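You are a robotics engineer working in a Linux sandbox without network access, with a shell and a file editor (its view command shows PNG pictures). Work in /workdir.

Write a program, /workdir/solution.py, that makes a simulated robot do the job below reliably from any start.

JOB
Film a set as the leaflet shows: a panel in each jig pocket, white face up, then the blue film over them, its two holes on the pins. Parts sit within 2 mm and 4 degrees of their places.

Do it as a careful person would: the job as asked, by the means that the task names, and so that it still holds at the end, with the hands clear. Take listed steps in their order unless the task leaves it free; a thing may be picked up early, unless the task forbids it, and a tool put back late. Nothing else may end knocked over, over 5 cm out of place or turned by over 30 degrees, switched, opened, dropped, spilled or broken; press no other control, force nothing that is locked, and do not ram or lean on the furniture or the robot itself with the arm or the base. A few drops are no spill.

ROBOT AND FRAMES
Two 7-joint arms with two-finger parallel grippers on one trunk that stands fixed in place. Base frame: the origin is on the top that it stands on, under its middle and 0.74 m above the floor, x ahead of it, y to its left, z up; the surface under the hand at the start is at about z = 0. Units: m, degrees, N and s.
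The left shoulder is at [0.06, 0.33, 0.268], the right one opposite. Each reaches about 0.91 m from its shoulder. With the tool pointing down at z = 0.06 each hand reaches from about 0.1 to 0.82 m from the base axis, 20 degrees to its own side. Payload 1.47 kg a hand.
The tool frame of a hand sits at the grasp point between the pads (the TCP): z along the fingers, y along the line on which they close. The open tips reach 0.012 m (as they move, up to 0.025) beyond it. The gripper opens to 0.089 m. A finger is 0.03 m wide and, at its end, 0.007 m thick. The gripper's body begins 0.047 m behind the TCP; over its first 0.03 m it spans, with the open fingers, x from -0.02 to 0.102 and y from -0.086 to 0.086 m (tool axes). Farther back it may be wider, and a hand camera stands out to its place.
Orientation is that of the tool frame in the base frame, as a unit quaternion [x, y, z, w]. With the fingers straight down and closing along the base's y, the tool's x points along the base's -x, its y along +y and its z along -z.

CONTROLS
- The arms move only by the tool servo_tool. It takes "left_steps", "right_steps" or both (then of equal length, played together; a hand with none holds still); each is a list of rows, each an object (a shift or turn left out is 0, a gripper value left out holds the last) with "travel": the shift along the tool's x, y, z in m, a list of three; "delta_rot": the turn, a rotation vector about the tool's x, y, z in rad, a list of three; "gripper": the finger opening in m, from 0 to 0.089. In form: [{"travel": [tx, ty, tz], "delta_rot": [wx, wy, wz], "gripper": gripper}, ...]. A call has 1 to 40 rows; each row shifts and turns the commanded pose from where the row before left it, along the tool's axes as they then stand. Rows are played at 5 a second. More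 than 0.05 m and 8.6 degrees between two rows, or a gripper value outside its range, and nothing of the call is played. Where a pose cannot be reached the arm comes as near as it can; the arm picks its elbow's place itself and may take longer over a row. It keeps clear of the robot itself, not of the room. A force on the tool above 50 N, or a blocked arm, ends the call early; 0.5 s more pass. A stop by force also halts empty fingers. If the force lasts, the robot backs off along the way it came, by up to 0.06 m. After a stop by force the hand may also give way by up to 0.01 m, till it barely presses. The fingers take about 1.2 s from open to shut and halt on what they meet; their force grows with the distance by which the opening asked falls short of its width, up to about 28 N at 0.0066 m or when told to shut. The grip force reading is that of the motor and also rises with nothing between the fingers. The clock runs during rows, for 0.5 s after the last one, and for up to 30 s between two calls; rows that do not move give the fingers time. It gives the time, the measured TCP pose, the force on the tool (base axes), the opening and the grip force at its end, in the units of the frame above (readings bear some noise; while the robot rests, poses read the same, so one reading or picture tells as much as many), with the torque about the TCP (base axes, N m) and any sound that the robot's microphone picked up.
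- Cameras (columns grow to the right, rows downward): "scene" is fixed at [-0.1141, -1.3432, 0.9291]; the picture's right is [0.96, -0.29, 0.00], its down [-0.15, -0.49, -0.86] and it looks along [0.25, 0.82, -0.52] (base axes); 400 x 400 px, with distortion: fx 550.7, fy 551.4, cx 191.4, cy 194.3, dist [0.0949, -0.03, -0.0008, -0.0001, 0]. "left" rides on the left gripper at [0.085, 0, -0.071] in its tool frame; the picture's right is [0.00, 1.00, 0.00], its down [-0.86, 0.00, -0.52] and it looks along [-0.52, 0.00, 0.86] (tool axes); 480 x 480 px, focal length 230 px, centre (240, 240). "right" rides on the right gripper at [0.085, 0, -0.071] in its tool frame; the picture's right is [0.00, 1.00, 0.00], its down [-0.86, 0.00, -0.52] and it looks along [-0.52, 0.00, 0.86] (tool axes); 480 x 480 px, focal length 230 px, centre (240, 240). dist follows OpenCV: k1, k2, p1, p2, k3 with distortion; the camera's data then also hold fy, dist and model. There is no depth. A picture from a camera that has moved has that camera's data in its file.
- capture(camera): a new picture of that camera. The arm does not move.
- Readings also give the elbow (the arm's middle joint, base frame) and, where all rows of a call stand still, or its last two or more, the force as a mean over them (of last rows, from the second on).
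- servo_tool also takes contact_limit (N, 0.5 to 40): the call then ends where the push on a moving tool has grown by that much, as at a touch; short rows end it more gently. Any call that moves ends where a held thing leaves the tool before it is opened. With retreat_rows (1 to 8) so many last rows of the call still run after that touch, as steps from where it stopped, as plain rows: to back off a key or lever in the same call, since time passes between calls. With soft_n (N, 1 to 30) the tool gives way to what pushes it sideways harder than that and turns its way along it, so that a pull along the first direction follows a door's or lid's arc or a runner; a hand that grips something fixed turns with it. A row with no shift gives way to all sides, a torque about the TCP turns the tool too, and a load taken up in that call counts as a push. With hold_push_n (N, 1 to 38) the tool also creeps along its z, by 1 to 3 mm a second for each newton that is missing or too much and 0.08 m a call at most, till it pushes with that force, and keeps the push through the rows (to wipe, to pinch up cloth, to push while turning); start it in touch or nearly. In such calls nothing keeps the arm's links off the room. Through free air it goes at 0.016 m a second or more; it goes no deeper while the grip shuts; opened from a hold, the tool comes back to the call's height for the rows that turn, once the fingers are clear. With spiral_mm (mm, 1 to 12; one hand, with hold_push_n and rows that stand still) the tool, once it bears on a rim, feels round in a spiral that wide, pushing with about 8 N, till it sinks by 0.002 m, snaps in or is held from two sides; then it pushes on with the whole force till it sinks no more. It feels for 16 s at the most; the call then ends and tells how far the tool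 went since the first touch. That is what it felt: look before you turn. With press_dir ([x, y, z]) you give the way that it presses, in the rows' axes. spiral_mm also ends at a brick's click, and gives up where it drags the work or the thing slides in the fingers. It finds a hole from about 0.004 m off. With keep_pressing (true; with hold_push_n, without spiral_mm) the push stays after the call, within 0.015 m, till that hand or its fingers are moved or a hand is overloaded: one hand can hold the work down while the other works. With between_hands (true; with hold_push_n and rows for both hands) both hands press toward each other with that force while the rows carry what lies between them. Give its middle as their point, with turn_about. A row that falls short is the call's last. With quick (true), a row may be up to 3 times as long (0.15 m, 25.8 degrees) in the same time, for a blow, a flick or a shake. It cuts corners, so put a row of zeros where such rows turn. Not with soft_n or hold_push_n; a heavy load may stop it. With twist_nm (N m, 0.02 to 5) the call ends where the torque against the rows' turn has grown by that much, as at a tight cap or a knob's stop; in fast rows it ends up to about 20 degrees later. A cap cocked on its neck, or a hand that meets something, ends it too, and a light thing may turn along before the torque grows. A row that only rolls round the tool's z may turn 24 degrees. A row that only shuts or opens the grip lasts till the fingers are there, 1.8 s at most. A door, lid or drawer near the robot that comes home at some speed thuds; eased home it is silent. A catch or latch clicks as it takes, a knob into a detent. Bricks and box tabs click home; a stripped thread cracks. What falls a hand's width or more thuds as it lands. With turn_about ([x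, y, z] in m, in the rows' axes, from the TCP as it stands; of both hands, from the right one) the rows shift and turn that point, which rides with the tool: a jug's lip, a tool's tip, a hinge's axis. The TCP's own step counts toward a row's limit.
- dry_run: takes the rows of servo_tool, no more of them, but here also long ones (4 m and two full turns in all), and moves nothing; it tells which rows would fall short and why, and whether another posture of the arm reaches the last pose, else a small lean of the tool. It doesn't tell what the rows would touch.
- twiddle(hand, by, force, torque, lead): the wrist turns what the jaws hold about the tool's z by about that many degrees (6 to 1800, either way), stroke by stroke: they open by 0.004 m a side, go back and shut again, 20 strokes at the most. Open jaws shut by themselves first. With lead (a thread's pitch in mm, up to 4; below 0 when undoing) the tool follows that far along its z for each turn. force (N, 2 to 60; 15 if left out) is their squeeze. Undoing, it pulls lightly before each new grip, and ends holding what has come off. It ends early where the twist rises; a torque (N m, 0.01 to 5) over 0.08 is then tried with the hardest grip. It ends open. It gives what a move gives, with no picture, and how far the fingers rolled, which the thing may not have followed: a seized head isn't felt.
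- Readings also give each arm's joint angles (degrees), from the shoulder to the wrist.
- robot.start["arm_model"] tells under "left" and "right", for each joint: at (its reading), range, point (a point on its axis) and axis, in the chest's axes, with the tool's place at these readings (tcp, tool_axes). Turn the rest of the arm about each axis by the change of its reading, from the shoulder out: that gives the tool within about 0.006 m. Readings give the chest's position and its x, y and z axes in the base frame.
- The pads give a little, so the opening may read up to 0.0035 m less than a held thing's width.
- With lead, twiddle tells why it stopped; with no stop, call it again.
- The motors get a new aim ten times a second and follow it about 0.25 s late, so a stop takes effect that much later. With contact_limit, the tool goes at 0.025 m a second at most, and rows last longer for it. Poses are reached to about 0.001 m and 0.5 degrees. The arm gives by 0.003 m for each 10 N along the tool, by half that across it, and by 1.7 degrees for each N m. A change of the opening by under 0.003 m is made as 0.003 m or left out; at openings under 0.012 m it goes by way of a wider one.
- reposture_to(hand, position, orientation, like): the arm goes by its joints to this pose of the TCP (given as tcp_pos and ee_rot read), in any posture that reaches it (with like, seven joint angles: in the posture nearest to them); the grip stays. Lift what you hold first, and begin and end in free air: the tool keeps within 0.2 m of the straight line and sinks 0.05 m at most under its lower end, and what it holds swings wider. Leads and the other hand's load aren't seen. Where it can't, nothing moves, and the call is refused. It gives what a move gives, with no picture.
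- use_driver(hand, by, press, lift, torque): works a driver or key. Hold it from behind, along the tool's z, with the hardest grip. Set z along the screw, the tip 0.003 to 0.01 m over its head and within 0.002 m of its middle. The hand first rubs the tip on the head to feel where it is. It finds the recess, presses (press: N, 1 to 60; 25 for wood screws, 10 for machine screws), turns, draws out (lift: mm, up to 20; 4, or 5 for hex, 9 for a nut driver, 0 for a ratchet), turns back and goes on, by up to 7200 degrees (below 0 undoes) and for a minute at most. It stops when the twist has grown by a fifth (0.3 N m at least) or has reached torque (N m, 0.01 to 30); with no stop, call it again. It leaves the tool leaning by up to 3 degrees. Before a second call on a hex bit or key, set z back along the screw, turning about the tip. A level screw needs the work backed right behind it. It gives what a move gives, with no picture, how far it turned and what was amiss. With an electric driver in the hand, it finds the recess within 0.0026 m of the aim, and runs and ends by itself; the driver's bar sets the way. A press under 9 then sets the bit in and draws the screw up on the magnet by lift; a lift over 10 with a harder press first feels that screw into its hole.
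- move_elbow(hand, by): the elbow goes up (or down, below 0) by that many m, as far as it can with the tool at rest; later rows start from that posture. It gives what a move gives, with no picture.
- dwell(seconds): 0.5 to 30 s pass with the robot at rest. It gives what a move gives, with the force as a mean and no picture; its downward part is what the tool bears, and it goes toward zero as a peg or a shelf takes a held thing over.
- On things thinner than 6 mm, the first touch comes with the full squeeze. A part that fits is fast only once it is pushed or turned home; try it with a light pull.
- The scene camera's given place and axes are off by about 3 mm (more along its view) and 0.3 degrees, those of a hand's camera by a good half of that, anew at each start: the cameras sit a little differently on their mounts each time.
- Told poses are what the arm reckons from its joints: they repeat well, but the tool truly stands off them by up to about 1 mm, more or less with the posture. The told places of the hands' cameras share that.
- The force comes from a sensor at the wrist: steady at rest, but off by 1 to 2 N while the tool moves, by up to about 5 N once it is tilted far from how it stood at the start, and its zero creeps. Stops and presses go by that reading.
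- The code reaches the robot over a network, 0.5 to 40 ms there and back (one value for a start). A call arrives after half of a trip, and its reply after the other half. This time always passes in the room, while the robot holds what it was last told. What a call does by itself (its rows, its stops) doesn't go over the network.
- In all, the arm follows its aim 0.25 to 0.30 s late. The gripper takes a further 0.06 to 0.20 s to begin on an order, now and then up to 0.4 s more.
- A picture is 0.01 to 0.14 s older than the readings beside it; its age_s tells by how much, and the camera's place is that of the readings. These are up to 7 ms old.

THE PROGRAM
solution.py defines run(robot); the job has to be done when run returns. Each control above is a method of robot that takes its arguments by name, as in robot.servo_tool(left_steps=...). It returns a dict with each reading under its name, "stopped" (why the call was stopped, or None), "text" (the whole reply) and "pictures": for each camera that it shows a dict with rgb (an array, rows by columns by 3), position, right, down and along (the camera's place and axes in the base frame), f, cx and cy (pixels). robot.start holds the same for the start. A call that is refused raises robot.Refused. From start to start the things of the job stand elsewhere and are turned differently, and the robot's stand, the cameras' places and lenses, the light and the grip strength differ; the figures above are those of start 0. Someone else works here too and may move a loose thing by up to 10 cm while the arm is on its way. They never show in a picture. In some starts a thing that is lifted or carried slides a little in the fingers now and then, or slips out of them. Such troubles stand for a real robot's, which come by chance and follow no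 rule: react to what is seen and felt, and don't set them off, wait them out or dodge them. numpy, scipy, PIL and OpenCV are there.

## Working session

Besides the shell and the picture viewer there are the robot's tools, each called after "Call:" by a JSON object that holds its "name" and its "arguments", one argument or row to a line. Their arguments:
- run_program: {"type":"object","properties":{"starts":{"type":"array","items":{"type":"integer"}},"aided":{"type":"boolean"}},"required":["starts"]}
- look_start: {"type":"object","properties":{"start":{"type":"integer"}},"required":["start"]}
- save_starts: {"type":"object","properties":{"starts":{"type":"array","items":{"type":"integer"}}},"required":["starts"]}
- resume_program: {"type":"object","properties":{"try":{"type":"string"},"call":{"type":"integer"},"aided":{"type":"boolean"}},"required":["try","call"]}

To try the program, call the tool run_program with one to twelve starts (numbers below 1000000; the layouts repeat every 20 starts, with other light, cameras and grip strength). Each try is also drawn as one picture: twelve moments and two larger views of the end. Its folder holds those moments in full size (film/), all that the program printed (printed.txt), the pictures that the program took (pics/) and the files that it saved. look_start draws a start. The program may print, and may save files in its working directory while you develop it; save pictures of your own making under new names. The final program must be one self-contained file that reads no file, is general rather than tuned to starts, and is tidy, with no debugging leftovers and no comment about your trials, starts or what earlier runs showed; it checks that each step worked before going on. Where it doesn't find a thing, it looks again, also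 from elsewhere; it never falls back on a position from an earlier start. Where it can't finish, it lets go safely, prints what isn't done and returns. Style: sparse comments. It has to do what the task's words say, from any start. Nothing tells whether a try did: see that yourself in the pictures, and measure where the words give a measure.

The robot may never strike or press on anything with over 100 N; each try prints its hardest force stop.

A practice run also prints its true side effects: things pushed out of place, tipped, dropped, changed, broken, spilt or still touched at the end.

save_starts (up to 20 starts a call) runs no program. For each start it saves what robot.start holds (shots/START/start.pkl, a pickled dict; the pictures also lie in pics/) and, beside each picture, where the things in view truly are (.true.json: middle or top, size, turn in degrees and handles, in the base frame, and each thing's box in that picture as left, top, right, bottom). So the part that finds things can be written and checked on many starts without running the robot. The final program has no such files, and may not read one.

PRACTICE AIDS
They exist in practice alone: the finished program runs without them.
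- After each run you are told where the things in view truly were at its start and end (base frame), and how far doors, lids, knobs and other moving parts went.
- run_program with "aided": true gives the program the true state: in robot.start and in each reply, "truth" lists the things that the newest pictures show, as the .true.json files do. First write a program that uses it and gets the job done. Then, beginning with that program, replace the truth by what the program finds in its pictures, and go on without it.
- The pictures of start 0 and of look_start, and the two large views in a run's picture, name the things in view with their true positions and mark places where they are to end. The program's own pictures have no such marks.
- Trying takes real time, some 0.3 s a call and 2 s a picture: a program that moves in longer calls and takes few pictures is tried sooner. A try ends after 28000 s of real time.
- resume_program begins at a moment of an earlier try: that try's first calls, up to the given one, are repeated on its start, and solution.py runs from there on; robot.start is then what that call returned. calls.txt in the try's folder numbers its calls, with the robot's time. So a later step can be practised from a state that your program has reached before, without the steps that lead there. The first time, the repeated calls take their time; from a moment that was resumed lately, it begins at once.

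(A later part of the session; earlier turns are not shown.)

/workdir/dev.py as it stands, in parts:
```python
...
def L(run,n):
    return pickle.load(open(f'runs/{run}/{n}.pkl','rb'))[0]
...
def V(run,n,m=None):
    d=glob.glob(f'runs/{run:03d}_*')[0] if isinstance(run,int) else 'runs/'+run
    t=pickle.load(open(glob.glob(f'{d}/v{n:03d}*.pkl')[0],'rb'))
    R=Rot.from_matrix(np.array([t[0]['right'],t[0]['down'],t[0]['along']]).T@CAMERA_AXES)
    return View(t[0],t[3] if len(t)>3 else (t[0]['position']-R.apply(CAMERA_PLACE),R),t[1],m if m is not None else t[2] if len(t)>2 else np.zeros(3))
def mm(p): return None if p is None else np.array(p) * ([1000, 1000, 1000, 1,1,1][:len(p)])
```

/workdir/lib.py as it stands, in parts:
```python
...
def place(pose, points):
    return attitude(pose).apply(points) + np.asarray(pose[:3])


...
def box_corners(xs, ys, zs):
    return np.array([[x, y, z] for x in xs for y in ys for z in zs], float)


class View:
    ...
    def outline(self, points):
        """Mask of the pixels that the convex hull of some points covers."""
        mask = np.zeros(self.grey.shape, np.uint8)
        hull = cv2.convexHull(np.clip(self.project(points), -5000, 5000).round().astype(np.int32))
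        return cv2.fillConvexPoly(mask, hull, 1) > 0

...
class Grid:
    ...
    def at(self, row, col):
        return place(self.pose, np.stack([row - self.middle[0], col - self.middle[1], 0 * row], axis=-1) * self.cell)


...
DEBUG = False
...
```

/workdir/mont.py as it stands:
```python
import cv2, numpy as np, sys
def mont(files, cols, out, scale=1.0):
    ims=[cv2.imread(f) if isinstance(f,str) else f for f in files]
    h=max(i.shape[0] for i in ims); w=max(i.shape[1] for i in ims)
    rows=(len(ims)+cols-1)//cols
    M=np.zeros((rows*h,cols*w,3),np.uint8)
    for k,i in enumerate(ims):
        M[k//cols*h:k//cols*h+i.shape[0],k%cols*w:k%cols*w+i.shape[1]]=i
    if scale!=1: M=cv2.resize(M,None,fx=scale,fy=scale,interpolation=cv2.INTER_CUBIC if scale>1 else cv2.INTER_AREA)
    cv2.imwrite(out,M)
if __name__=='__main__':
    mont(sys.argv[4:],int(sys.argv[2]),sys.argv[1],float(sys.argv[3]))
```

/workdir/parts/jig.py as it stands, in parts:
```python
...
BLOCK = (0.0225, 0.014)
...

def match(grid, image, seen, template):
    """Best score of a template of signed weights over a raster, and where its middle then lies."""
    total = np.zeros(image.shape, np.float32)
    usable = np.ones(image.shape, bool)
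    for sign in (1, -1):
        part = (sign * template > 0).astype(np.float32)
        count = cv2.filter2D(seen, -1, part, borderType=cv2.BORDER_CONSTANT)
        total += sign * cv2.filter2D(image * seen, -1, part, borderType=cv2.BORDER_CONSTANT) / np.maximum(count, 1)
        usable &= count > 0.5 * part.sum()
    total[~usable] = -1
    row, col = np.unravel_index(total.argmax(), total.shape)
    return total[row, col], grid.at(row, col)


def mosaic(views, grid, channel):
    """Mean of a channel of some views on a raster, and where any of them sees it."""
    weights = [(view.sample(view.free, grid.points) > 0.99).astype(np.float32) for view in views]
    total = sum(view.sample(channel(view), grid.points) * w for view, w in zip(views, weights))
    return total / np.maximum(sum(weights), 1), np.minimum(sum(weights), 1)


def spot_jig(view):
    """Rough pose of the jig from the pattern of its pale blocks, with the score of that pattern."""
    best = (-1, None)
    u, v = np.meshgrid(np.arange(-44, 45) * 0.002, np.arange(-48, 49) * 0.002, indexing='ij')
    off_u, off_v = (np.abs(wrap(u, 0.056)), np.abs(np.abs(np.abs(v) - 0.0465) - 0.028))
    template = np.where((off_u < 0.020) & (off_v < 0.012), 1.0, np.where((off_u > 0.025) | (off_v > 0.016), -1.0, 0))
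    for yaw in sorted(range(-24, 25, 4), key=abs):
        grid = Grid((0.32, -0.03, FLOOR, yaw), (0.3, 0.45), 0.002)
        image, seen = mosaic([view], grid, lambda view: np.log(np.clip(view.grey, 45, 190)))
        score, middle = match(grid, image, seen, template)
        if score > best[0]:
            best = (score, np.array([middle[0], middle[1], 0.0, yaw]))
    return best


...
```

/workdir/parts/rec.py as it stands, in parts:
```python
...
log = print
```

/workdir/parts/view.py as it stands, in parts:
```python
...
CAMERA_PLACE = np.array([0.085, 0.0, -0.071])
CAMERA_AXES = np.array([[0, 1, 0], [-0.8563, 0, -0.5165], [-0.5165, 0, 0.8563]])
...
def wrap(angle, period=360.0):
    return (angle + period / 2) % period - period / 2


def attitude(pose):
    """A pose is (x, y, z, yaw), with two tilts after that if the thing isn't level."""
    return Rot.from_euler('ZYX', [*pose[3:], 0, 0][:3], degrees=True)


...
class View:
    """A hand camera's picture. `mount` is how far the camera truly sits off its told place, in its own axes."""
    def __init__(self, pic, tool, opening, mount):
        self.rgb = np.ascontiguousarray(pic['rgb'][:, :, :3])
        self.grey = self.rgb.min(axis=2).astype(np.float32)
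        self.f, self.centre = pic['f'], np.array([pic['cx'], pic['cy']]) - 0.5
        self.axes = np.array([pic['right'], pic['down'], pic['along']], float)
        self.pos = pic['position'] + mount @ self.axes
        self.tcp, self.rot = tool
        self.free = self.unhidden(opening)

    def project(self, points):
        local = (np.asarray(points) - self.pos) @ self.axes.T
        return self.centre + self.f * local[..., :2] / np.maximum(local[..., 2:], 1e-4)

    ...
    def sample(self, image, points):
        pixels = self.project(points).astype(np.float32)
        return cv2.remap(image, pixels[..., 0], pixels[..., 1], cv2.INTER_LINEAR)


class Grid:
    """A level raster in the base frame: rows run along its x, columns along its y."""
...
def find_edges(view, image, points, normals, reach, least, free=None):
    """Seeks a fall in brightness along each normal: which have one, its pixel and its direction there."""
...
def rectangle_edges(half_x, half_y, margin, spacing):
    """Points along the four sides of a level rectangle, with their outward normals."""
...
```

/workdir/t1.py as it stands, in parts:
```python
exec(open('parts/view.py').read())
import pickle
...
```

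Call:
{"name": "run_program", "arguments": {
  "starts": [30,31,32,33,34,35,36,37,38,39]
}}

```text
start 30: the program ran to its end; ended at 27 s after 15 calls; force stops 0; side effects: none; picture: runs/012_start30/film.png
truly, at the start (base frame, m): framed light panel middle [0.369, 0.201, 0.014], turned -90.0 degrees; framed light panel middle [0.365, 0.105, 0.014], turned -83.0 degrees; framed light panel middle [0.292, 0.2, 0.014], turned -90.0 degrees; framed light panel middle [0.305, 0.102, 0.014], turned -86.0 degrees; framed light panel middle [0.229, 0.202, 0.014], turned -89.0 degrees; framed light panel middle [0.246, 0.106, 0.014], turned -92.0 degrees; blue tabbed film middle [0.03, -0.561, 0.013], turned -135.0 degrees; filming leaflet middle [0.533, -0.071, 0.133], turned -95.0 degrees
truly, at the end (base frame, m): framed light panel middle [0.369, 0.201, 0.014], turned -90.0 degrees; framed light panel middle [0.365, 0.105, 0.014], turned -83.0 degrees; framed light panel middle [0.292, 0.2, 0.014], turned -90.0 degrees; framed light panel middle [0.305, 0.102, 0.014], turned -86.0 degrees; framed light panel middle [0.229, 0.202, 0.014], turned -89.0 degrees; framed light panel middle [0.246, 0.106, 0.014], turned -92.0 degrees; blue tabbed film middle [0.03, -0.561, 0.013], turned -135.0 degrees; filming leaflet middle [0.533, -0.071, 0.133], turned -95.0 degrees
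  [view] v000_right_run t=12
  [view] v001_right_run t=16
  [view] v002_right_run t=20
  [view] v003_left_run t=27

start 31: the program ran to its end; ended at 33 s after 16 calls; force stops 0; side effects: none; picture: runs/012_start31/film.png
truly, at the start (base frame, m): framed light panel middle [0.419, 0.351, 0.014], turned -90.0 degrees; framed light panel middle [0.415, 0.253, 0.014], turned -94.0 degrees; framed light panel middle [0.349, 0.352, 0.014], turned -92.0 degrees; framed light panel middle [0.35, 0.246, 0.014], turned -91.0 degrees; framed light panel middle [0.277, 0.343, 0.014], turned -84.0 degrees; framed light panel middle [0.282, 0.247, 0.014], turned -90.0 degrees; blue tabbed film middle [0.56, -0.441, 0.013], turned -44.0 degrees; filming leaflet middle [0.573, 0.04, 0.133], turned -91.0 degrees
truly, at the end (base frame, m): framed light panel middle [0.419, 0.351, 0.014], turned -90.0 degrees; framed light panel middle [0.415, 0.253, 0.014], turned -94.0 degrees; framed light panel middle [0.349, 0.352, 0.014], turned -92.0 degrees; framed light panel middle [0.35, 0.246, 0.014], turned -91.0 degrees; framed light panel middle [0.277, 0.343, 0.014], turned -84.0 degrees; framed light panel middle [0.282, 0.247, 0.014], turned -90.0 degrees; blue tabbed film middle [0.56, -0.441, 0.013], turned -44.0 degrees; filming leaflet middle [0.573, 0.04, 0.133], turned -91.0 degrees
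  [view] v000_right_run t=17
  [view] v001_right_run t=20
  [view] v002_right_run t=26
  [view] v003_left_run t=32

start 32: the program ran to its end; ended at 27 s after 16 calls; force stops 0; side effects: none; picture: runs/012_start32/film.png
truly, at the start (base frame, m): framed light panel middle [0.419, 0.151, 0.014], turned -90.0 degrees; framed light panel middle [0.425, 0.051, 0.014], turned -85.0 degrees; framed light panel middle [0.359, 0.145, 0.014], turned -88.0 degrees; framed light panel middle [0.343, 0.047, 0.014], turned -91.0 degrees; framed light panel middle [0.295, 0.147, 0.014], turned -92.0 degrees; framed light panel middle [0.282, 0.047, 0.014], turned -90.0 degrees; blue tabbed film middle [0.166, -0.55, 0.013], turned -71.0 degrees; filming leaflet middle [0.586, -0.151, 0.133], turned -95.0 degrees
truly, at the end (base frame, m): framed light panel middle [0.419, 0.151, 0.014], turned -90.0 degrees; framed light panel middle [0.425, 0.051, 0.014], turned -85.0 degrees; framed light panel middle [0.359, 0.145, 0.014], turned -88.0 degrees; framed light panel middle [0.343, 0.047, 0.014], turned -91.0 degrees; framed light panel middle [0.295, 0.147, 0.014], turned -92.0 degrees; framed light panel middle [0.282, 0.047, 0.014], turned -90.0 degrees; blue tabbed film middle [0.166, -0.55, 0.013], turned -71.0 degrees; filming leaflet middle [0.586, -0.151, 0.133], turned -95.0 degrees
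  [view] v000_right_run t=12
  [view] v001_right_run t=16
  [view] v002_right_run t=20
  [view] v003_left_run t=27

start 33: the program ran to its end; ended at 33 s after 15 calls; force stops 0; side effects: none; picture: runs/012_start33/film.png
truly, at the start (base frame, m): framed light panel middle [0.419, 0.351, 0.014], turned -90.0 degrees; framed light panel middle [0.429, 0.249, 0.014], turned -91.0 degrees; framed light panel middle [0.349, 0.352, 0.014], turned -92.0 degrees; framed light panel middle [0.348, 0.253, 0.014], turned -92.0 degrees; framed light panel middle [0.283, 0.352, 0.014], turned -88.0 degrees; framed light panel middle [0.278, 0.255, 0.014], turned -97.0 degrees; blue tabbed film middle [0.222, -0.357, 0.015], turned 95.0 degrees; filming leaflet middle [0.574, 0.011, 0.133], turned -89.0 degrees
truly, at the end (base frame, m): framed light panel middle [0.419, 0.351, 0.014], turned -90.0 degrees; framed light panel middle [0.429, 0.249, 0.014], turned -91.0 degrees; framed light panel middle [0.349, 0.352, 0.014], turned -92.0 degrees; framed light panel middle [0.348, 0.253, 0.014], turned -92.0 degrees; framed light panel middle [0.283, 0.352, 0.014], turned -88.0 degrees; framed light panel middle [0.278, 0.255, 0.014], turned -97.0 degrees; blue tabbed film middle [0.222, -0.357, 0.015], turned 95.0 degrees; filming leaflet middle [0.574, 0.011, 0.133], turned -89.0 degrees
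  [view] v000_right_run t=18
  [view] v001_right_run t=21
  [view] v002_right_run t=25
  [view] v003_left_run t=32

start 34: the program ran to its end; ended at 32 s after 16 calls; force stops 0; side effects: none; picture: runs/012_start34/film.png
truly, at the start (base frame, m): framed light panel middle [0.319, 0.295, 0.014], turned -86.0 degrees; framed light panel middle [0.317, 0.199, 0.014], turned -90.0 degrees; framed light panel middle [0.253, 0.297, 0.014], turned -91.0 degrees; framed light panel middle [0.255, 0.199, 0.014], turned -86.0 degrees; framed light panel middle [0.19, 0.298, 0.014], turned -90.0 degrees; framed light panel middle [0.185, 0.196, 0.014], turned -91.0 degrees; blue tabbed film middle [0.409, -0.361, 0.016], turned -7.0 degrees; filming leaflet middle [0.487, 0.015, 0.133], turned -91.0 degrees
truly, at the end (base frame, m): framed light panel middle [0.319, 0.295, 0.014], turned -86.0 degrees; framed light panel middle [0.317, 0.199, 0.014], turned -90.0 degrees; framed light panel middle [0.253, 0.297, 0.014], turned -91.0 degrees; framed light panel middle [0.255, 0.199, 0.014], turned -86.0 degrees; framed light panel middle [0.19, 0.298, 0.014], turned -90.0 degrees; framed light panel middle [0.185, 0.196, 0.014], turned -91.0 degrees; blue tabbed film middle [0.409, -0.361, 0.016], turned -7.0 degrees; filming leaflet middle [0.487, 0.015, 0.133], turned -91.0 degrees
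  [view] v000_right_run t=17
  [view] v001_right_run t=20
  [view] v002_right_run t=25
  [view] v003_left_run t=32

start 35: the program ran to its end; ended at 28 s after 15 calls; force stops 0; side effects: none; picture: runs/012_start35/film.png
truly, at the start (base frame, m): framed light panel middle [0.419, 0.251, 0.014], turned -90.0 degrees; framed light panel middle [0.415, 0.155, 0.014], turned -88.0 degrees; framed light panel middle [0.349, 0.252, 0.014], turned -92.0 degrees; framed light panel middle [0.349, 0.152, 0.014], turned -95.0 degrees; framed light panel middle [0.283, 0.252, 0.014], turned -88.0 degrees; framed light panel middle [0.288, 0.148, 0.014], turned -90.0 degrees; blue tabbed film middle [0.465, -0.599, 0.013], turned -2.0 degrees; filming leaflet middle [0.595, -0.096, 0.133], turned -89.0 degrees
truly, at the end (base frame, m): framed light panel middle [0.419, 0.251, 0.014], turned -90.0 degrees; framed light panel middle [0.415, 0.155, 0.014], turned -88.0 degrees; framed light panel middle [0.349, 0.252, 0.014], turned -92.0 degrees; framed light panel middle [0.349, 0.152, 0.014], turned -95.0 degrees; framed light panel middle [0.283, 0.252, 0.014], turned -88.0 degrees; framed light panel middle [0.288, 0.148, 0.014], turned -90.0 degrees; blue tabbed film middle [0.465, -0.599, 0.013], turned -2.0 degrees; filming leaflet middle [0.595, -0.096, 0.133], turned -89.0 degrees
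  [view] v000_right_run t=12
  [view] v001_right_run t=16
  [view] v002_right_run t=20
  [view] v003_left_run t=28

start 36: the program ran to its end; ended at 29 s after 16 calls; force stops 0; side effects: none; picture: runs/012_start36/film.png
truly, at the start (base frame, m): framed light panel middle [0.428, 0.351, 0.014], turned -88.0 degrees; framed light panel middle [0.417, 0.249, 0.014], turned -90.0 degrees; framed light panel middle [0.362, 0.348, 0.014], turned -99.0 degrees; framed light panel middle [0.35, 0.246, 0.014], turned -91.0 degrees; framed light panel middle [0.276, 0.349, 0.014], turned -81.0 degrees; framed light panel middle [0.293, 0.247, 0.014], turned -85.0 degrees; blue tabbed film middle [0.436, -0.498, 0.013], turned -160.0 degrees; filming leaflet middle [0.606, -0.02, 0.133], turned -89.0 degrees
truly, at the end (base frame, m): framed light panel middle [0.428, 0.351, 0.014], turned -88.0 degrees; framed light panel middle [0.417, 0.249, 0.014], turned -90.0 degrees; framed light panel middle [0.362, 0.348, 0.014], turned -99.0 degrees; framed light panel middle [0.35, 0.246, 0.014], turned -91.0 degrees; framed light panel middle [0.276, 0.349, 0.014], turned -81.0 degrees; framed light panel middle [0.293, 0.247, 0.014], turned -85.0 degrees; blue tabbed film middle [0.436, -0.498, 0.013], turned -160.0 degrees; filming leaflet middle [0.606, -0.02, 0.133], turned -89.0 degrees
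  [view] v000_right_run t=13
  [view] v001_right_run t=17
  [view] v002_right_run t=22
  [view] v003_left_run t=29

start 37: the program ran to its end; ended at 29 s after 16 calls; force stops 0; side effects: none; picture: runs/012_start37/film.png
truly, at the start (base frame, m): framed light panel middle [0.36, 0.196, 0.014], turned -85.0 degrees; framed light panel middle [0.373, 0.1, 0.014], turned -87.0 degrees; framed light panel middle [0.299, 0.202, 0.014], turned -92.0 degrees; framed light panel middle [0.3, 0.096, 0.014], turned -91.0 degrees; framed light panel middle [0.239, 0.198, 0.014], turned -92.0 degrees; framed light panel middle [0.233, 0.101, 0.014], turned -90.0 degrees; blue tabbed film middle [0.021, -0.545, 0.013], turned 133.0 degrees; filming leaflet middle [0.551, -0.078, 0.133], turned -85.0 degrees
truly, at the end (base frame, m): framed light panel middle [0.36, 0.196, 0.014], turned -85.0 degrees; framed light panel middle [0.373, 0.1, 0.014], turned -87.0 degrees; framed light panel middle [0.299, 0.202, 0.014], turned -92.0 degrees; framed light panel middle [0.3, 0.096, 0.014], turned -91.0 degrees; framed light panel middle [0.239, 0.198, 0.014], turned -92.0 degrees; framed light panel middle [0.233, 0.101, 0.014], turned -90.0 degrees; blue tabbed film middle [0.021, -0.545, 0.013], turned 133.0 degrees; filming leaflet middle [0.551, -0.078, 0.133], turned -85.0 degrees
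  [view] v000_right_run t=13
  [view] v001_right_run t=17
  [view] v002_right_run t=21
  [view] v003_left_run t=29

start 38: the program ran to its end; ended at 29 s after 16 calls; force stops 0; side effects: none; picture: runs/012_start38/film.png
truly, at the start (base frame, m): framed light panel middle [0.414, 0.145, 0.014], turned -87.0 degrees; framed light panel middle [0.429, 0.047, 0.014], turned -92.0 degrees; framed light panel middle [0.349, 0.153, 0.014], turned -92.0 degrees; framed light panel middle [0.35, 0.046, 0.014], turned -91.0 degrees; framed light panel middle [0.293, 0.153, 0.014], turned -90.0 degrees; framed light panel middle [0.289, 0.047, 0.014], turned -88.0 degrees; blue tabbed film middle [0.145, -0.473, 0.016], turned 2.0 degrees; filming leaflet middle [0.581, -0.099, 0.133], turned -88.0 degrees
truly, at the end (base frame, m): framed light panel middle [0.414, 0.145, 0.014], turned -87.0 degrees; framed light panel middle [0.429, 0.047, 0.014], turned -92.0 degrees; framed light panel middle [0.349, 0.153, 0.014], turned -92.0 degrees; framed light panel middle [0.35, 0.046, 0.014], turned -91.0 degrees; framed light panel middle [0.293, 0.153, 0.014], turned -90.0 degrees; framed light panel middle [0.289, 0.047, 0.014], turned -88.0 degrees; blue tabbed film middle [0.145, -0.473, 0.016], turned 2.0 degrees; filming leaflet middle [0.581, -0.099, 0.133], turned -88.0 degrees
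  [view] v000_right_run t=14
  [view] v001_right_run t=18
  [view] v002_right_run t=22
  [view] v003_left_run t=29

start 39: the program ran to its end; ended at 28 s after 16 calls; force stops 0; side effects: none; picture: runs/012_start39/film.png
truly, at the start (base frame, m): framed light panel middle [0.328, 0.243, 0.014], turned -88.0 degrees; framed light panel middle [0.317, 0.149, 0.014], turned -90.0 degrees; framed light panel middle [0.249, 0.252, 0.014], turned -92.0 degrees; framed light panel middle [0.261, 0.154, 0.014], turned -93.0 degrees; framed light panel middle [0.186, 0.246, 0.014], turned -93.0 degrees; framed light panel middle [0.176, 0.148, 0.014], turned -82.0 degrees; blue tabbed film middle [-0.013, -0.539, 0.013], turned -34.0 degrees; filming leaflet middle [0.488, -0.019, 0.133], turned -86.0 degrees
truly, at the end (base frame, m): framed light panel middle [0.328, 0.243, 0.014], turned -88.0 degrees; framed light panel middle [0.317, 0.149, 0.014], turned -90.0 degrees; framed light panel middle [0.249, 0.252, 0.014], turned -92.0 degrees; framed light panel middle [0.261, 0.154, 0.014], turned -93.0 degrees; framed light panel middle [0.186, 0.246, 0.014], turned -93.0 degrees; framed light panel middle [0.176, 0.148, 0.014], turned -82.0 degrees; blue tabbed film middle [-0.013, -0.539, 0.013], turned -34.0 degrees; filming leaflet middle [0.488, -0.019, 0.133], turned -86.0 degrees
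  [view] v000_right_run t=12
  [view] v001_right_run t=15
  [view] v002_right_run t=20
  [view] v003_left_run t=28
```

```bash
cd /workdir && cat >> dev.py <<'E'
JIG={0:(.35,-.17),1:(.35,-.02),2:(.35,-.07),3:(.35,-.17),4:(.35,.13),5:(.35,-.17),6:(.35,-.02),7:(.35,.13),8:(.3,-.22),9:(.3,-.07),10:(.3,-.12),11:(.35,.03),12:(.35,-.17),13:(.35,.03),14:(.25,-.02),15:(.35,-.07),16:(.35,.03),17:(.3,-.12),18:(.35,-.17),19:(.25,-.07)}
def film_truth(s):
    t=[t for t in json.load(open(f'shots/{s%20}/pics/000_scene.true.json'))['things'] if t['name']=='blue tabbed film'][0]
    return np.array([t['centre'][0],t['centre'][1],0,wrap(t['yaw']+90)])
def SV(s,n): return V(f'{11 if s<30 else 12:03d}_start{s}',n)
E
python3 - <<'E'
from dev import *
ims=[]
for s in range(20,40):
    f=film_truth(s)
    k=int(np.argmin([np.linalg.norm(f[:2]-p) for p in ((0.42,-0.42),(0.1,-0.56),(0.25,-0.2))]))
    v=SV(s,k); c=v.project(f[:3])
    im=cv2.getRectSubPix(v.rgb[:,:,::-1].copy(),(180,180),(float(c[0]),float(c[1])))
    im=cv2.resize(im,None,fx=2,fy=2,interpolation=cv2.INTER_CUBIC); cv2.putText(im,str(s),(5,20),0,.7,(0,255,255),2)
    ims.append(im)
mont(ims,5,'v/a.png')
E
```

```text
(no output)
```

View /workdir/v/a.png

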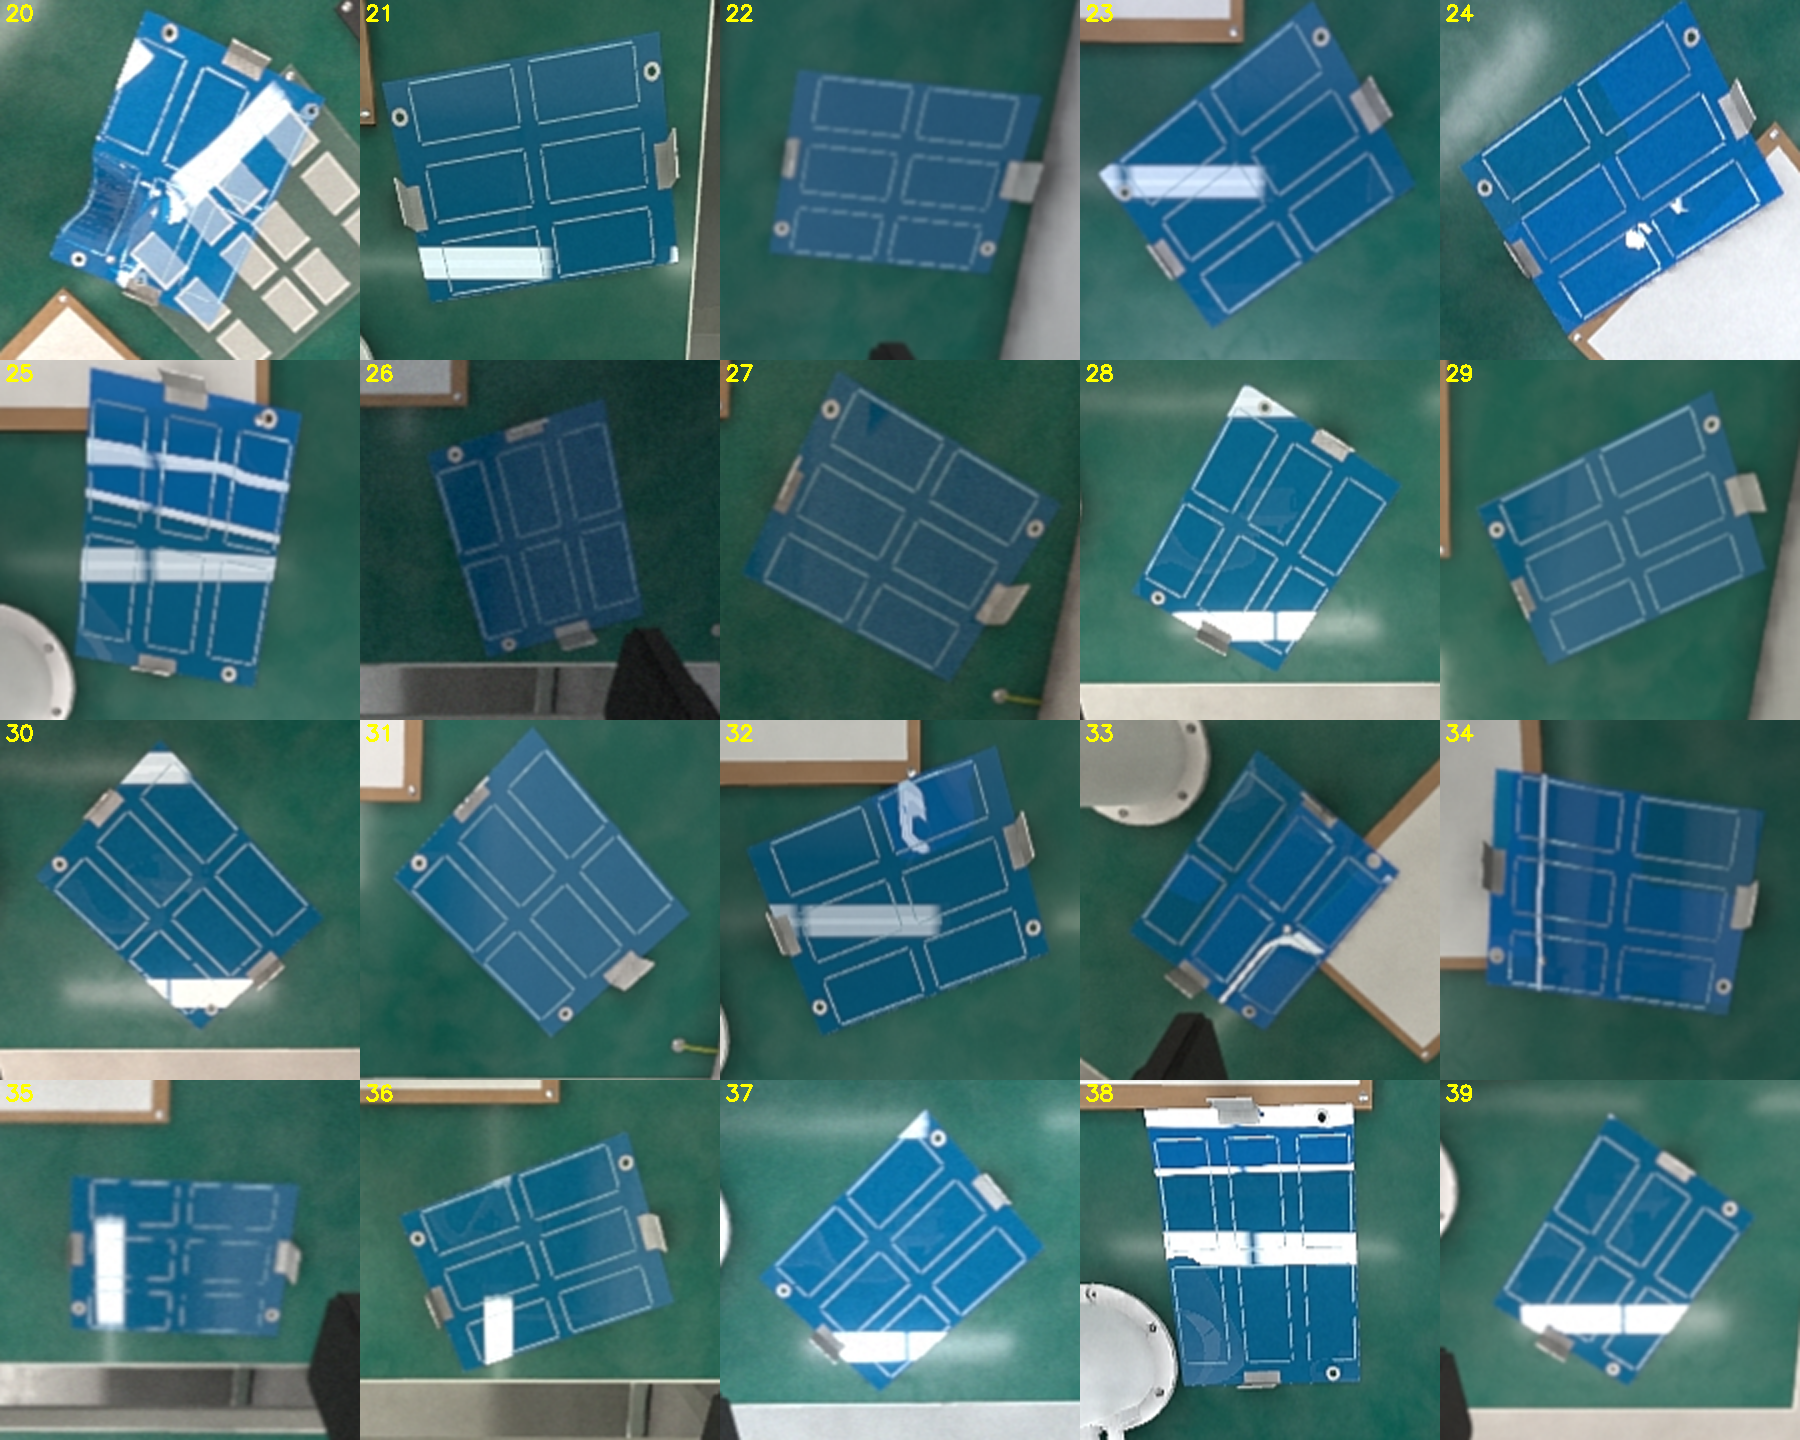

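```bash
cd /workdir && python3 - <<'E'
s=open('parts/jig.py').read()
a=s.index('def match('); b=s.index('def mosaic')
s=s[:a]+'''def match(grid, image, seen, template):
    """Best correlation of a template with the seen part of a raster, and where its middle then lies."""
    def total(values, weights):
        return cv2.filter2D(values * seen, -1, weights.astype(np.float32), borderType=cv2.BORDER_CONSTANT)

    whole = np.ones_like(template)
    count = np.maximum(total(1, whole), 1)
    mean, level = total(image, whole) / count, total(1, template) / count
    spread = (total(image ** 2, whole) / count - mean ** 2) * (total(1, template ** 2) / count - level ** 2)
    score = (total(image, template) / count - mean * level) / np.sqrt(np.maximum(spread, 1e-4)) * count / whole.size
    row, col = np.unravel_index(score.argmax(), score.shape)
    return score[row, col], grid.at(row, col)


'''+s[b:]
s=s.replace("np.where((off_u < 0.020) & (off_v < 0.012), 1.0, np.where((off_u > 0.025) | (off_v > 0.016), -1.0, 0))","1.0 * ((off_u < BLOCK[0]) & (off_v < BLOCK[1]))")
s=s.replace("image, seen = mosaic([view], grid, lambda view: np.log(np.clip(view.grey, 45, 190)))","image, seen = mosaic([view], grid, lambda view: brightness)")
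s=s.replace("    best = (-1, None)\n","    best = (-1, None)\n    brightness = np.log(view.rgb[:, :, 2].astype(np.float32) + 20)\n")
open('parts/jig.py','w').write(s)
E
cat parts/{view,jig}.py > lib.py; python3 - <<'E'
from dev import *
import time
for s in range(20,40):
    v=SV(s,3); t=time.time(); sc,j=spot_jig(v); t=time.time()-t
    f=film_truth(s)
    k=int(np.argmin([np.linalg.norm(f[:2]-p) for p in ((0.42,-0.42),(0.1,-0.56),(0.25,-0.2))]))
    w=SV(s,k); R,G,B=cv2.GaussianBlur(w.rgb.astype(np.float32),(0,0),1).transpose(2,0,1)
    c=(B-0.5*(R+G))/(B+10); d=(B-G)/(B+10)
    film=w.outline(place(f,box_corners((-.07,.07),(-.095,.095),(0,)))); near=w.outline(place(f,box_corners((-.16,.16),(-.2,.2),(0,))))&~w.outline(place(f,box_corners((-.095,.095),(-.125,.125),(0,))))
    print(s,round(sc,2),mm(j[:2]-JIG[s-20]),j[3],round(t,1),'| c',np.percentile(c[film],[25,50]),np.percentile(c[near],[50,99]),'d',np.percentile(d[film],[25,50]),np.percentile(d[near],[30,99]))
print(spot_jig(V('010_start14',3)))
E
```

```text
20 0.6 [2. 2.] 0.0 0.5 | c [0.17 0.4 ] [0.07 0.18] d [0.11 0.24] [-0.18 -0.01]
21 0.65 [ 2. -2.] 0.0 0.5 | c [0.38 0.46] [0.04 0.16] d [0.17 0.21] [-0.18 -0.06]
22 0.71 [2. 0.] 0.0 0.5 | c [0.37 0.41] [0.16 0.22] d [0.21 0.24] [-0.1   0.02]
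23 0.78 [2. 2.] 0.0 0.5 | c [0.42 0.52] [0.19 0.28] d [0.25 0.3 ] [-0.07  0.04]
24 0.83 [0. 0.] 0.0 0.5 | c [0.54 0.61] [0.12 0.23] d [0.3  0.37] [-0.08  0.03]
25 0.81 [4. 4.] 0.0 0.5 | c [0.3  0.48] [0.1  0.16] d [0.17 0.26] [-0.14 -0.02]
26 0.72 [0. 2.] 0.0 0.5 | c [0.4  0.43] [0.16 0.24] d [0.23 0.25] [-0.09  0.02]
27 0.79 [ 0. -2.] 0.0 0.5 | c [0.3  0.34] [0.07 0.15] d [0.14 0.17] [-0.2  -0.06]
28 0.82 [2. 2.] 0.0 0.5 | c [0.38 0.49] [0.09 0.15] d [0.18 0.24] [-0.16 -0.04]
29 0.83 [0. 0.] 0.0 0.5 | c [0.33 0.37] [0.09 0.18] d [0.16 0.19] [-0.17 -0.05]
30 0.79 [2. 0.] 0.0 0.5 | c [0.36 0.48] [0.07 0.18] d [0.18 0.24] [-0.16 -0.04]
31 0.76 [0. 0.] 0.0 0.5 | c [0.35 0.39] [0.12 0.22] d [0.19 0.22] [-0.14 -0.01]
32 0.81 [0. 0.] 0.0 0.5 | c [0.37 0.5 ] [0.11 0.17] d [0.18 0.24] [-0.15 -0.03]
33 0.79 [0. 0.] 0.0 0.5 | c [0.43 0.53] [0.04 0.13] d [0.23 0.27] [-0.18 -0.06]
34 0.86 [ 4. -2.] 0.0 0.5 | c [0.43 0.51] [0.1  0.17] d [0.25 0.31] [-0.14 -0.03]
35 0.74 [0. 2.] 0.0 0.5 | c [0.34 0.39] [0.11 0.19] d [0.19 0.22] [-0.13 -0.02]
36 0.83 [2. 0.] 0.0 0.5 | c [0.35 0.43] [0.07 0.14] d [0.16 0.2 ] [-0.18 -0.07]
37 0.8 [2. 0.] 0.0 0.5 | c [0.41 0.52] [0.16 0.22] d [0.23 0.28] [-0.08  0.03]
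38 0.72 [ 0. -2.] 0.0 0.5 | c [0.38 0.52] [0.13 0.25] d [0.21 0.27] [-0.12  0.01]
39 0.82 [0. 0.] 0.0 0.5 | c [0.32 0.46] [0.1  0.16] d [0.18 0.24] [-0.13 -0.04]
(np.float32(0.761562), array([ 0.25, -0.02,  0.  ,  0.  ]))
```

```bash
cd /workdir && python3 - <<'E'
s=open('parts/view.py').read()
s=s.replace('''        self.grey = self.rgb.min(axis=2).astype(np.float32)
''','''        self.grey = self.rgb.min(axis=2).astype(np.float32)
        _, green, blue = cv2.split(cv2.GaussianBlur(self.rgb.astype(np.float32), (0, 0), 0.7))
        self.blue = np.clip((blue - green) / (blue + 10), 0.02, 0.18) / 0.16 - 0.125
''')
open('parts/view.py','w').write(s)
E
cat > parts/film.py <<'E'


# The film: it has the jig's axes when it lies right, with a tab and a hole at each end.
FILM = (0.080, 0.106)
HOLE = np.array([-0.056, 0.098, 0.0])
RING = 0.006


def end_of(film, side):
    return np.append(place(film, [0, side * FILM[1], 0]), film[3])


def spot_film(views, middle, half):
    """Rough pose of the film, up to half a turn, and how well its shape matches. Glare moves between views."""
    best = (-1, None)
    grid = Grid((middle[0], middle[1], 0.005, 0), (half, half), 0.004)
    seen = [view.sample(view.free, grid.points) > 0.99 for view in views]
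    blue = np.max([view.sample(view.blue, grid.points) * free for view, free in zip(views, seen)], axis=0)
    u, v = np.meshgrid(*[np.arange(-38, 39) * 0.004] * 2, indexing='ij')
    for yaw in range(-90, 90, 4):
        cos, sin = np.cos(np.radians(yaw)), np.sin(np.radians(yaw))
        out = np.maximum(np.abs(cos * u + sin * v) - FILM[0], np.abs(cos * v - sin * u) - FILM[1])
        template = np.where(out < 0, 1.0, -1.0 * (out < 0.02)) / (out < 0).sum()
        score = cv2.filter2D(blue, -1, template, borderType=cv2.BORDER_CONSTANT)
        row, col = np.unravel_index(score.argmax(), score.shape)
        if score[row, col] > best[0]:
            best = (score[row, col], np.append(grid.at(row, col), yaw))
    return best


def fit_outline(views, pose, points, normals, reaches, firm):
    """Fits points of the film's rim to the ends of the blue. Gives the pose and which points agree with it."""
    given, pose = pose[2], np.array(pose, float)
    for reach in reaches:
        edges = [find_edges(view, view.blue, place(pose, points), attitude(pose).apply(normals), reach, 0.3) for view in views]

        def errors(q):
            return [((view.project(place(q, points)) - pixels) * across).sum(axis=1) * good
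                    for view, (good, pixels, across) in zip(views, edges)]

        pose = least_squares(lambda q: np.append(errors(q), (q[2] - given) * 1000 * firm), pose,
                             loss='soft_l1' if reach > 0.007 else 'cauchy', x_scale=[0.001, 0.001, 0.001, 1]).x
    return pose, np.any([good & (np.abs(error) < 2.5) for error, (good, _, _) in zip(errors(pose), edges)], axis=0)


def fit_end(views, end, side):
    """Pose of the foot of one tab, from the film's rim around it, or None."""
    points, normals = rectangle_edges(*FILM, 0.006, 0.003)
    points[:, 1] -= side * FILM[1]
    keep = (np.abs(points[:, 1]) < 0.06) & (np.abs(points[:, 0]) > 0.022)
    pose, agree = fit_outline(views, end, points[keep], normals[keep], (0.016, 0.008, 0.005), 0.1)
    shares = [agree[normals[keep] @ way > 0.5].mean() for way in ([0, side, 0], [1, 0, 0], [-1, 0, 0])]
    if DEBUG: print(np.round(shares, 2))
    return pose if shares[0] > 0.35 and max(shares[1:]) > 0.35 else None


def spot_ring(view, centre, half):
    """Where near a point a pale ring stands out best from blue all round it, and by how much."""
    grid = Grid((*centre, 0), (half + 0.01, half + 0.01), 0.0005)
    image = view.sample(np.log(view.grey + 20), grid.points)
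    u, v = np.meshgrid(*[np.arange(-20, 21) * 0.0005] * 2, indexing='ij')
    radius, sector = np.hypot(u, v), (np.arctan2(v, u) // (np.pi / 3)) % 6
    scores = []
    for k in range(6):
        inner, outer = [(radius > low) & (radius < high) & (sector == k) for low, high in ((0.0035, 0.0055), (0.0068, 0.009))]
        scores.append(cv2.filter2D(image, -1, inner / inner.sum() - outer / outer.sum())[20:-20, 20:-20])
    score = np.sort(scores, axis=0)[:3].mean(axis=0) * (view.sample(view.free, grid.points)[20:-20, 20:-20] > 0.99)
    row, col = np.unravel_index(score.argmax(), score.shape)
    return score[row, col], grid.at(row + 20, col + 20)


def read_film(views, rough):
    """The film's pose, with its holes' side told apart, or None."""
    film, agree = fit_outline(views, rough, *rectangle_edges(*FILM, 0.008, 0.005), (0.016, 0.008, 0.005), 0.3)
    turns = [film + [0, 0, 0, yaw] for yaw in (0, 180)]
    scores = [sum(max(spot_ring(view, place(pose, HOLE * [1, side, 1]), 0.009)[0] for view in views) for side in (1, -1))
              for pose in turns]
    if DEBUG: print(agree.mean(), scores)
    if agree.mean() < 0.4 or abs(scores[0] - scores[1]) < 0.15:
        return None
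    film[3] = wrap(turns[int(scores[1] > scores[0])][3])
    return film


def fit_ring(view, centre):
    """Middle of the white ring round one of the film's holes, its depth judged by its size, or None."""
    score, found = spot_ring(view, centre, 0.014)
    angles = np.radians(np.arange(0, 360, 10))
    normals = np.stack([np.cos(angles), np.sin(angles), 0 * angles], axis=1)
    for reach in (0.002, 0.0015):
        good, pixels, across = find_edges(view, view.grey, found + RING * normals, normals, reach, 15)
        if score < 0.15 or good.sum() < 18:
            return None
        fit = least_squares(lambda q: np.append(((view.project(q + RING * normals[good]) - pixels[good]) * across[good]).sum(axis=1),
                                                (q[2] - centre[2]) * 100), found, loss='cauchy', f_scale=0.3, x_scale=0.001)
        found = fit.x
    return found if np.median(np.abs(fit.fun)) < 0.5 else None
E
cat parts/{view,jig,film}.py > lib.py; python3 - <<'E'
from dev import *
import lib,time; lib.DEBUG=True
for s in range(20,40):
    f=film_truth(s); vs=[SV(s,k) for k in range(3)]
    t=time.time()
    r=[spot_film([v],(0.3,-0.35),0.45) for v in vs]
    k=int(np.argmax([x[0] for x in r]))
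    print(s,[round(float(x[0]),2) for x in r],end=' ')
    p=read_film([vs[k]],r[k][1])
    print('     ',None if p is None else mm(np.append(p[:3]-f[:3],wrap(p[3]-f[3]))),round(time.time()-t,1))
for n in ('tab0','tab1','tab2','lift1','lift4'):
    pic=L('004_start6',n); R=Rot.from_matrix(np.array([pic['right'],pic['down'],pic['along']]).T@CAMERA_AXES); tcp=pic['position']-R.apply(CAMERA_PLACE)
    v=View(pic,(tcp,R),0.04 if n in('tab0','tab1') else 0,np.zeros(3))
    e=end_of(film_truth(6),1); 
    if n[0]=='l': e[:3]=tcp-[0,0,0.034]
    print(n,mm(tcp),mm(e),mm(fit_end([v],e,1)),mm(fit_ring(v,place(e,[-.056,-.008,0]))),mm(place(e,[-.056,-.008,0])))
E
```

```text
20 [0.4, 0.32, 0.71] 0.717391304347826 [np.float32(1.803191), np.float32(0.37383902)]
      [1.57 0.6  7.08 0.21] 0.3
21 [0.8, 0.81, 0.5] 0.8260869565217391 [np.float32(0.18367961), np.float32(2.1142547)]
      [ 2.31  2.51  0.35 -0.14] 0.3
22 [0.92, 0.0, 0.76] 0.8985507246376812 [np.float32(0.96877605), np.float32(0.022945208)]
      [-0.63  1.58  0.2   0.44] 0.3
23 [0.74, 0.9, 0.81] 0.9202898550724637 [np.float32(0.4184704), np.float32(0.9581233)]
      [-0.52  2.03  8.54  0.26] 0.3
24 [0.29, 0.36, 0.94] 0.9130434782608695 [np.float32(2.361732), np.float32(0.3796487)]
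      [ 2.3  -0.41  4.    0.31] 0.3
25 [0.85, 0.79, 0.75] 0.8260869565217391 [np.float32(1.3702056), np.float32(0.17554381)]
      [ 0.21 -1.92  3.94 -0.45] 0.3
26 [0.92, 0.0, 0.8] 0.8260869565217391 [np.float32(1.2290817), np.float32(0.04727538)]
      [-0.35  2.67  5.48 -0.28] 0.3
27 [0.78, 0.0, 0.55] 0.8188405797101449 [np.float32(0.15765554), np.float32(1.1786382)]
      [ 0.26  0.94 -3.83 -0.45] 0.3
28 [0.71, 0.81, 0.61] 0.7318840579710145 [np.float32(0.2640374), np.float32(1.2346104)]
      [ 0.57 -2.19  4.08 -0.28] 0.3
29 [0.85, 0.0, 0.81] 0.8840579710144928 [np.float32(1.5482635), np.float32(0.08675639)]
      [ 3.17  0.91  0.91 -0.22] 0.3
30 [0.81, 0.81, 0.61] 0.6811594202898551 [np.float32(0.9024454), np.float32(0.3942994)]
      [ 2.32 -1.55  1.6  -0.35] 0.3
31 [0.91, 0.0, 0.9] 0.8840579710144928 [np.float32(1.370651), np.float32(0.08936161)]
      [1.35 3.55 2.8  0.44] 0.3
32 [0.73, 0.84, 0.73] 0.8840579710144928 [np.float32(2.1794214), np.float32(0.14848523)]
      [-1.27 -1.66 -1.43  0.35] 0.3
33 [0.9, 0.74, 0.89] 0.8913043478260869 [np.float32(0.2614785), np.float32(1.2816687)]
      [-0.35 -0.57 -3.36  0.64] 0.3
34 [0.94, 0.15, 0.93] 0.8985507246376812 [np.float32(1.1812226), np.float32(0.06637895)]
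      [-0.47 -2.14  7.32 -0.56] 0.3
35 [0.82, 0.0, 0.72] 0.8840579710144928 [np.float32(0.72973585), np.float32(0.18036518)]
      [-0.93  1.17  3.54  0.04] 0.3
36 [0.82, 0.03, 0.77] 0.8188405797101449 [np.float32(1.6396554), np.float32(0.29528323)]
      [-0.08 -0.8  -1.3  -0.38] 0.3
37 [0.77, 0.86, 0.62] 0.7753623188405797 [np.float32(0.2922072), np.float32(1.5286336)]
      [-1.76 -0.7   5.79  0.06] 0.3
38 [0.92, 0.77, 0.87] 0.8985507246376812 [np.float32(0.109753355), np.float32(2.558747)]
      [ 0.44  1.86  0.06 -0.68] 0.3
39 [0.54, 0.76, 0.43] 0.7971014492753623 [np.float32(1.2251205), np.float32(0.45934725)]
      [-2.22  0.1  -2.43 -0.13] 0.3
[0.89 0.5  1.  ]
tab0 [ 499.45 -435.39   99.03] [ 491.01 -433.63    0.     17.  ] [ 492.99 -432.3    -0.51   16.83] [ 441.68 -456.36   -0.48] [ 439.79 -457.65    0.  ]
[0.89 0.39 1.  ]
tab1 [ 499.84 -433.19   33.02] [ 491.01 -433.63    0.     17.  ] [ 493.03 -432.62   -0.87   16.7 ] [ 441.61 -456.48   -0.97] [ 439.79 -457.65    0.  ]
[0.42 0.   1.  ]
tab2 [ 498.61 -431.62   32.92] [ 491.01 -433.63    0.     17.  ] [ 493.06 -432.8     0.02   16.94] [ 441.88 -456.87   -1.1 ] [ 439.79 -457.65    0.  ]
[0.42 0.   0.22]
lift1 [ 478.96 -432.91  102.81] [ 478.96 -432.91   68.81   17.  ] None [ 431.39 -456.3    41.66] [ 427.74 -456.93   68.81]
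[0.44 0.   0.33]
lift4 [ 418.67 -433.9   269.33] [ 418.67 -433.9   235.33   17.  ] None [ 370.97 -456.07  207.15] [ 367.46 -457.93  235.33]
```

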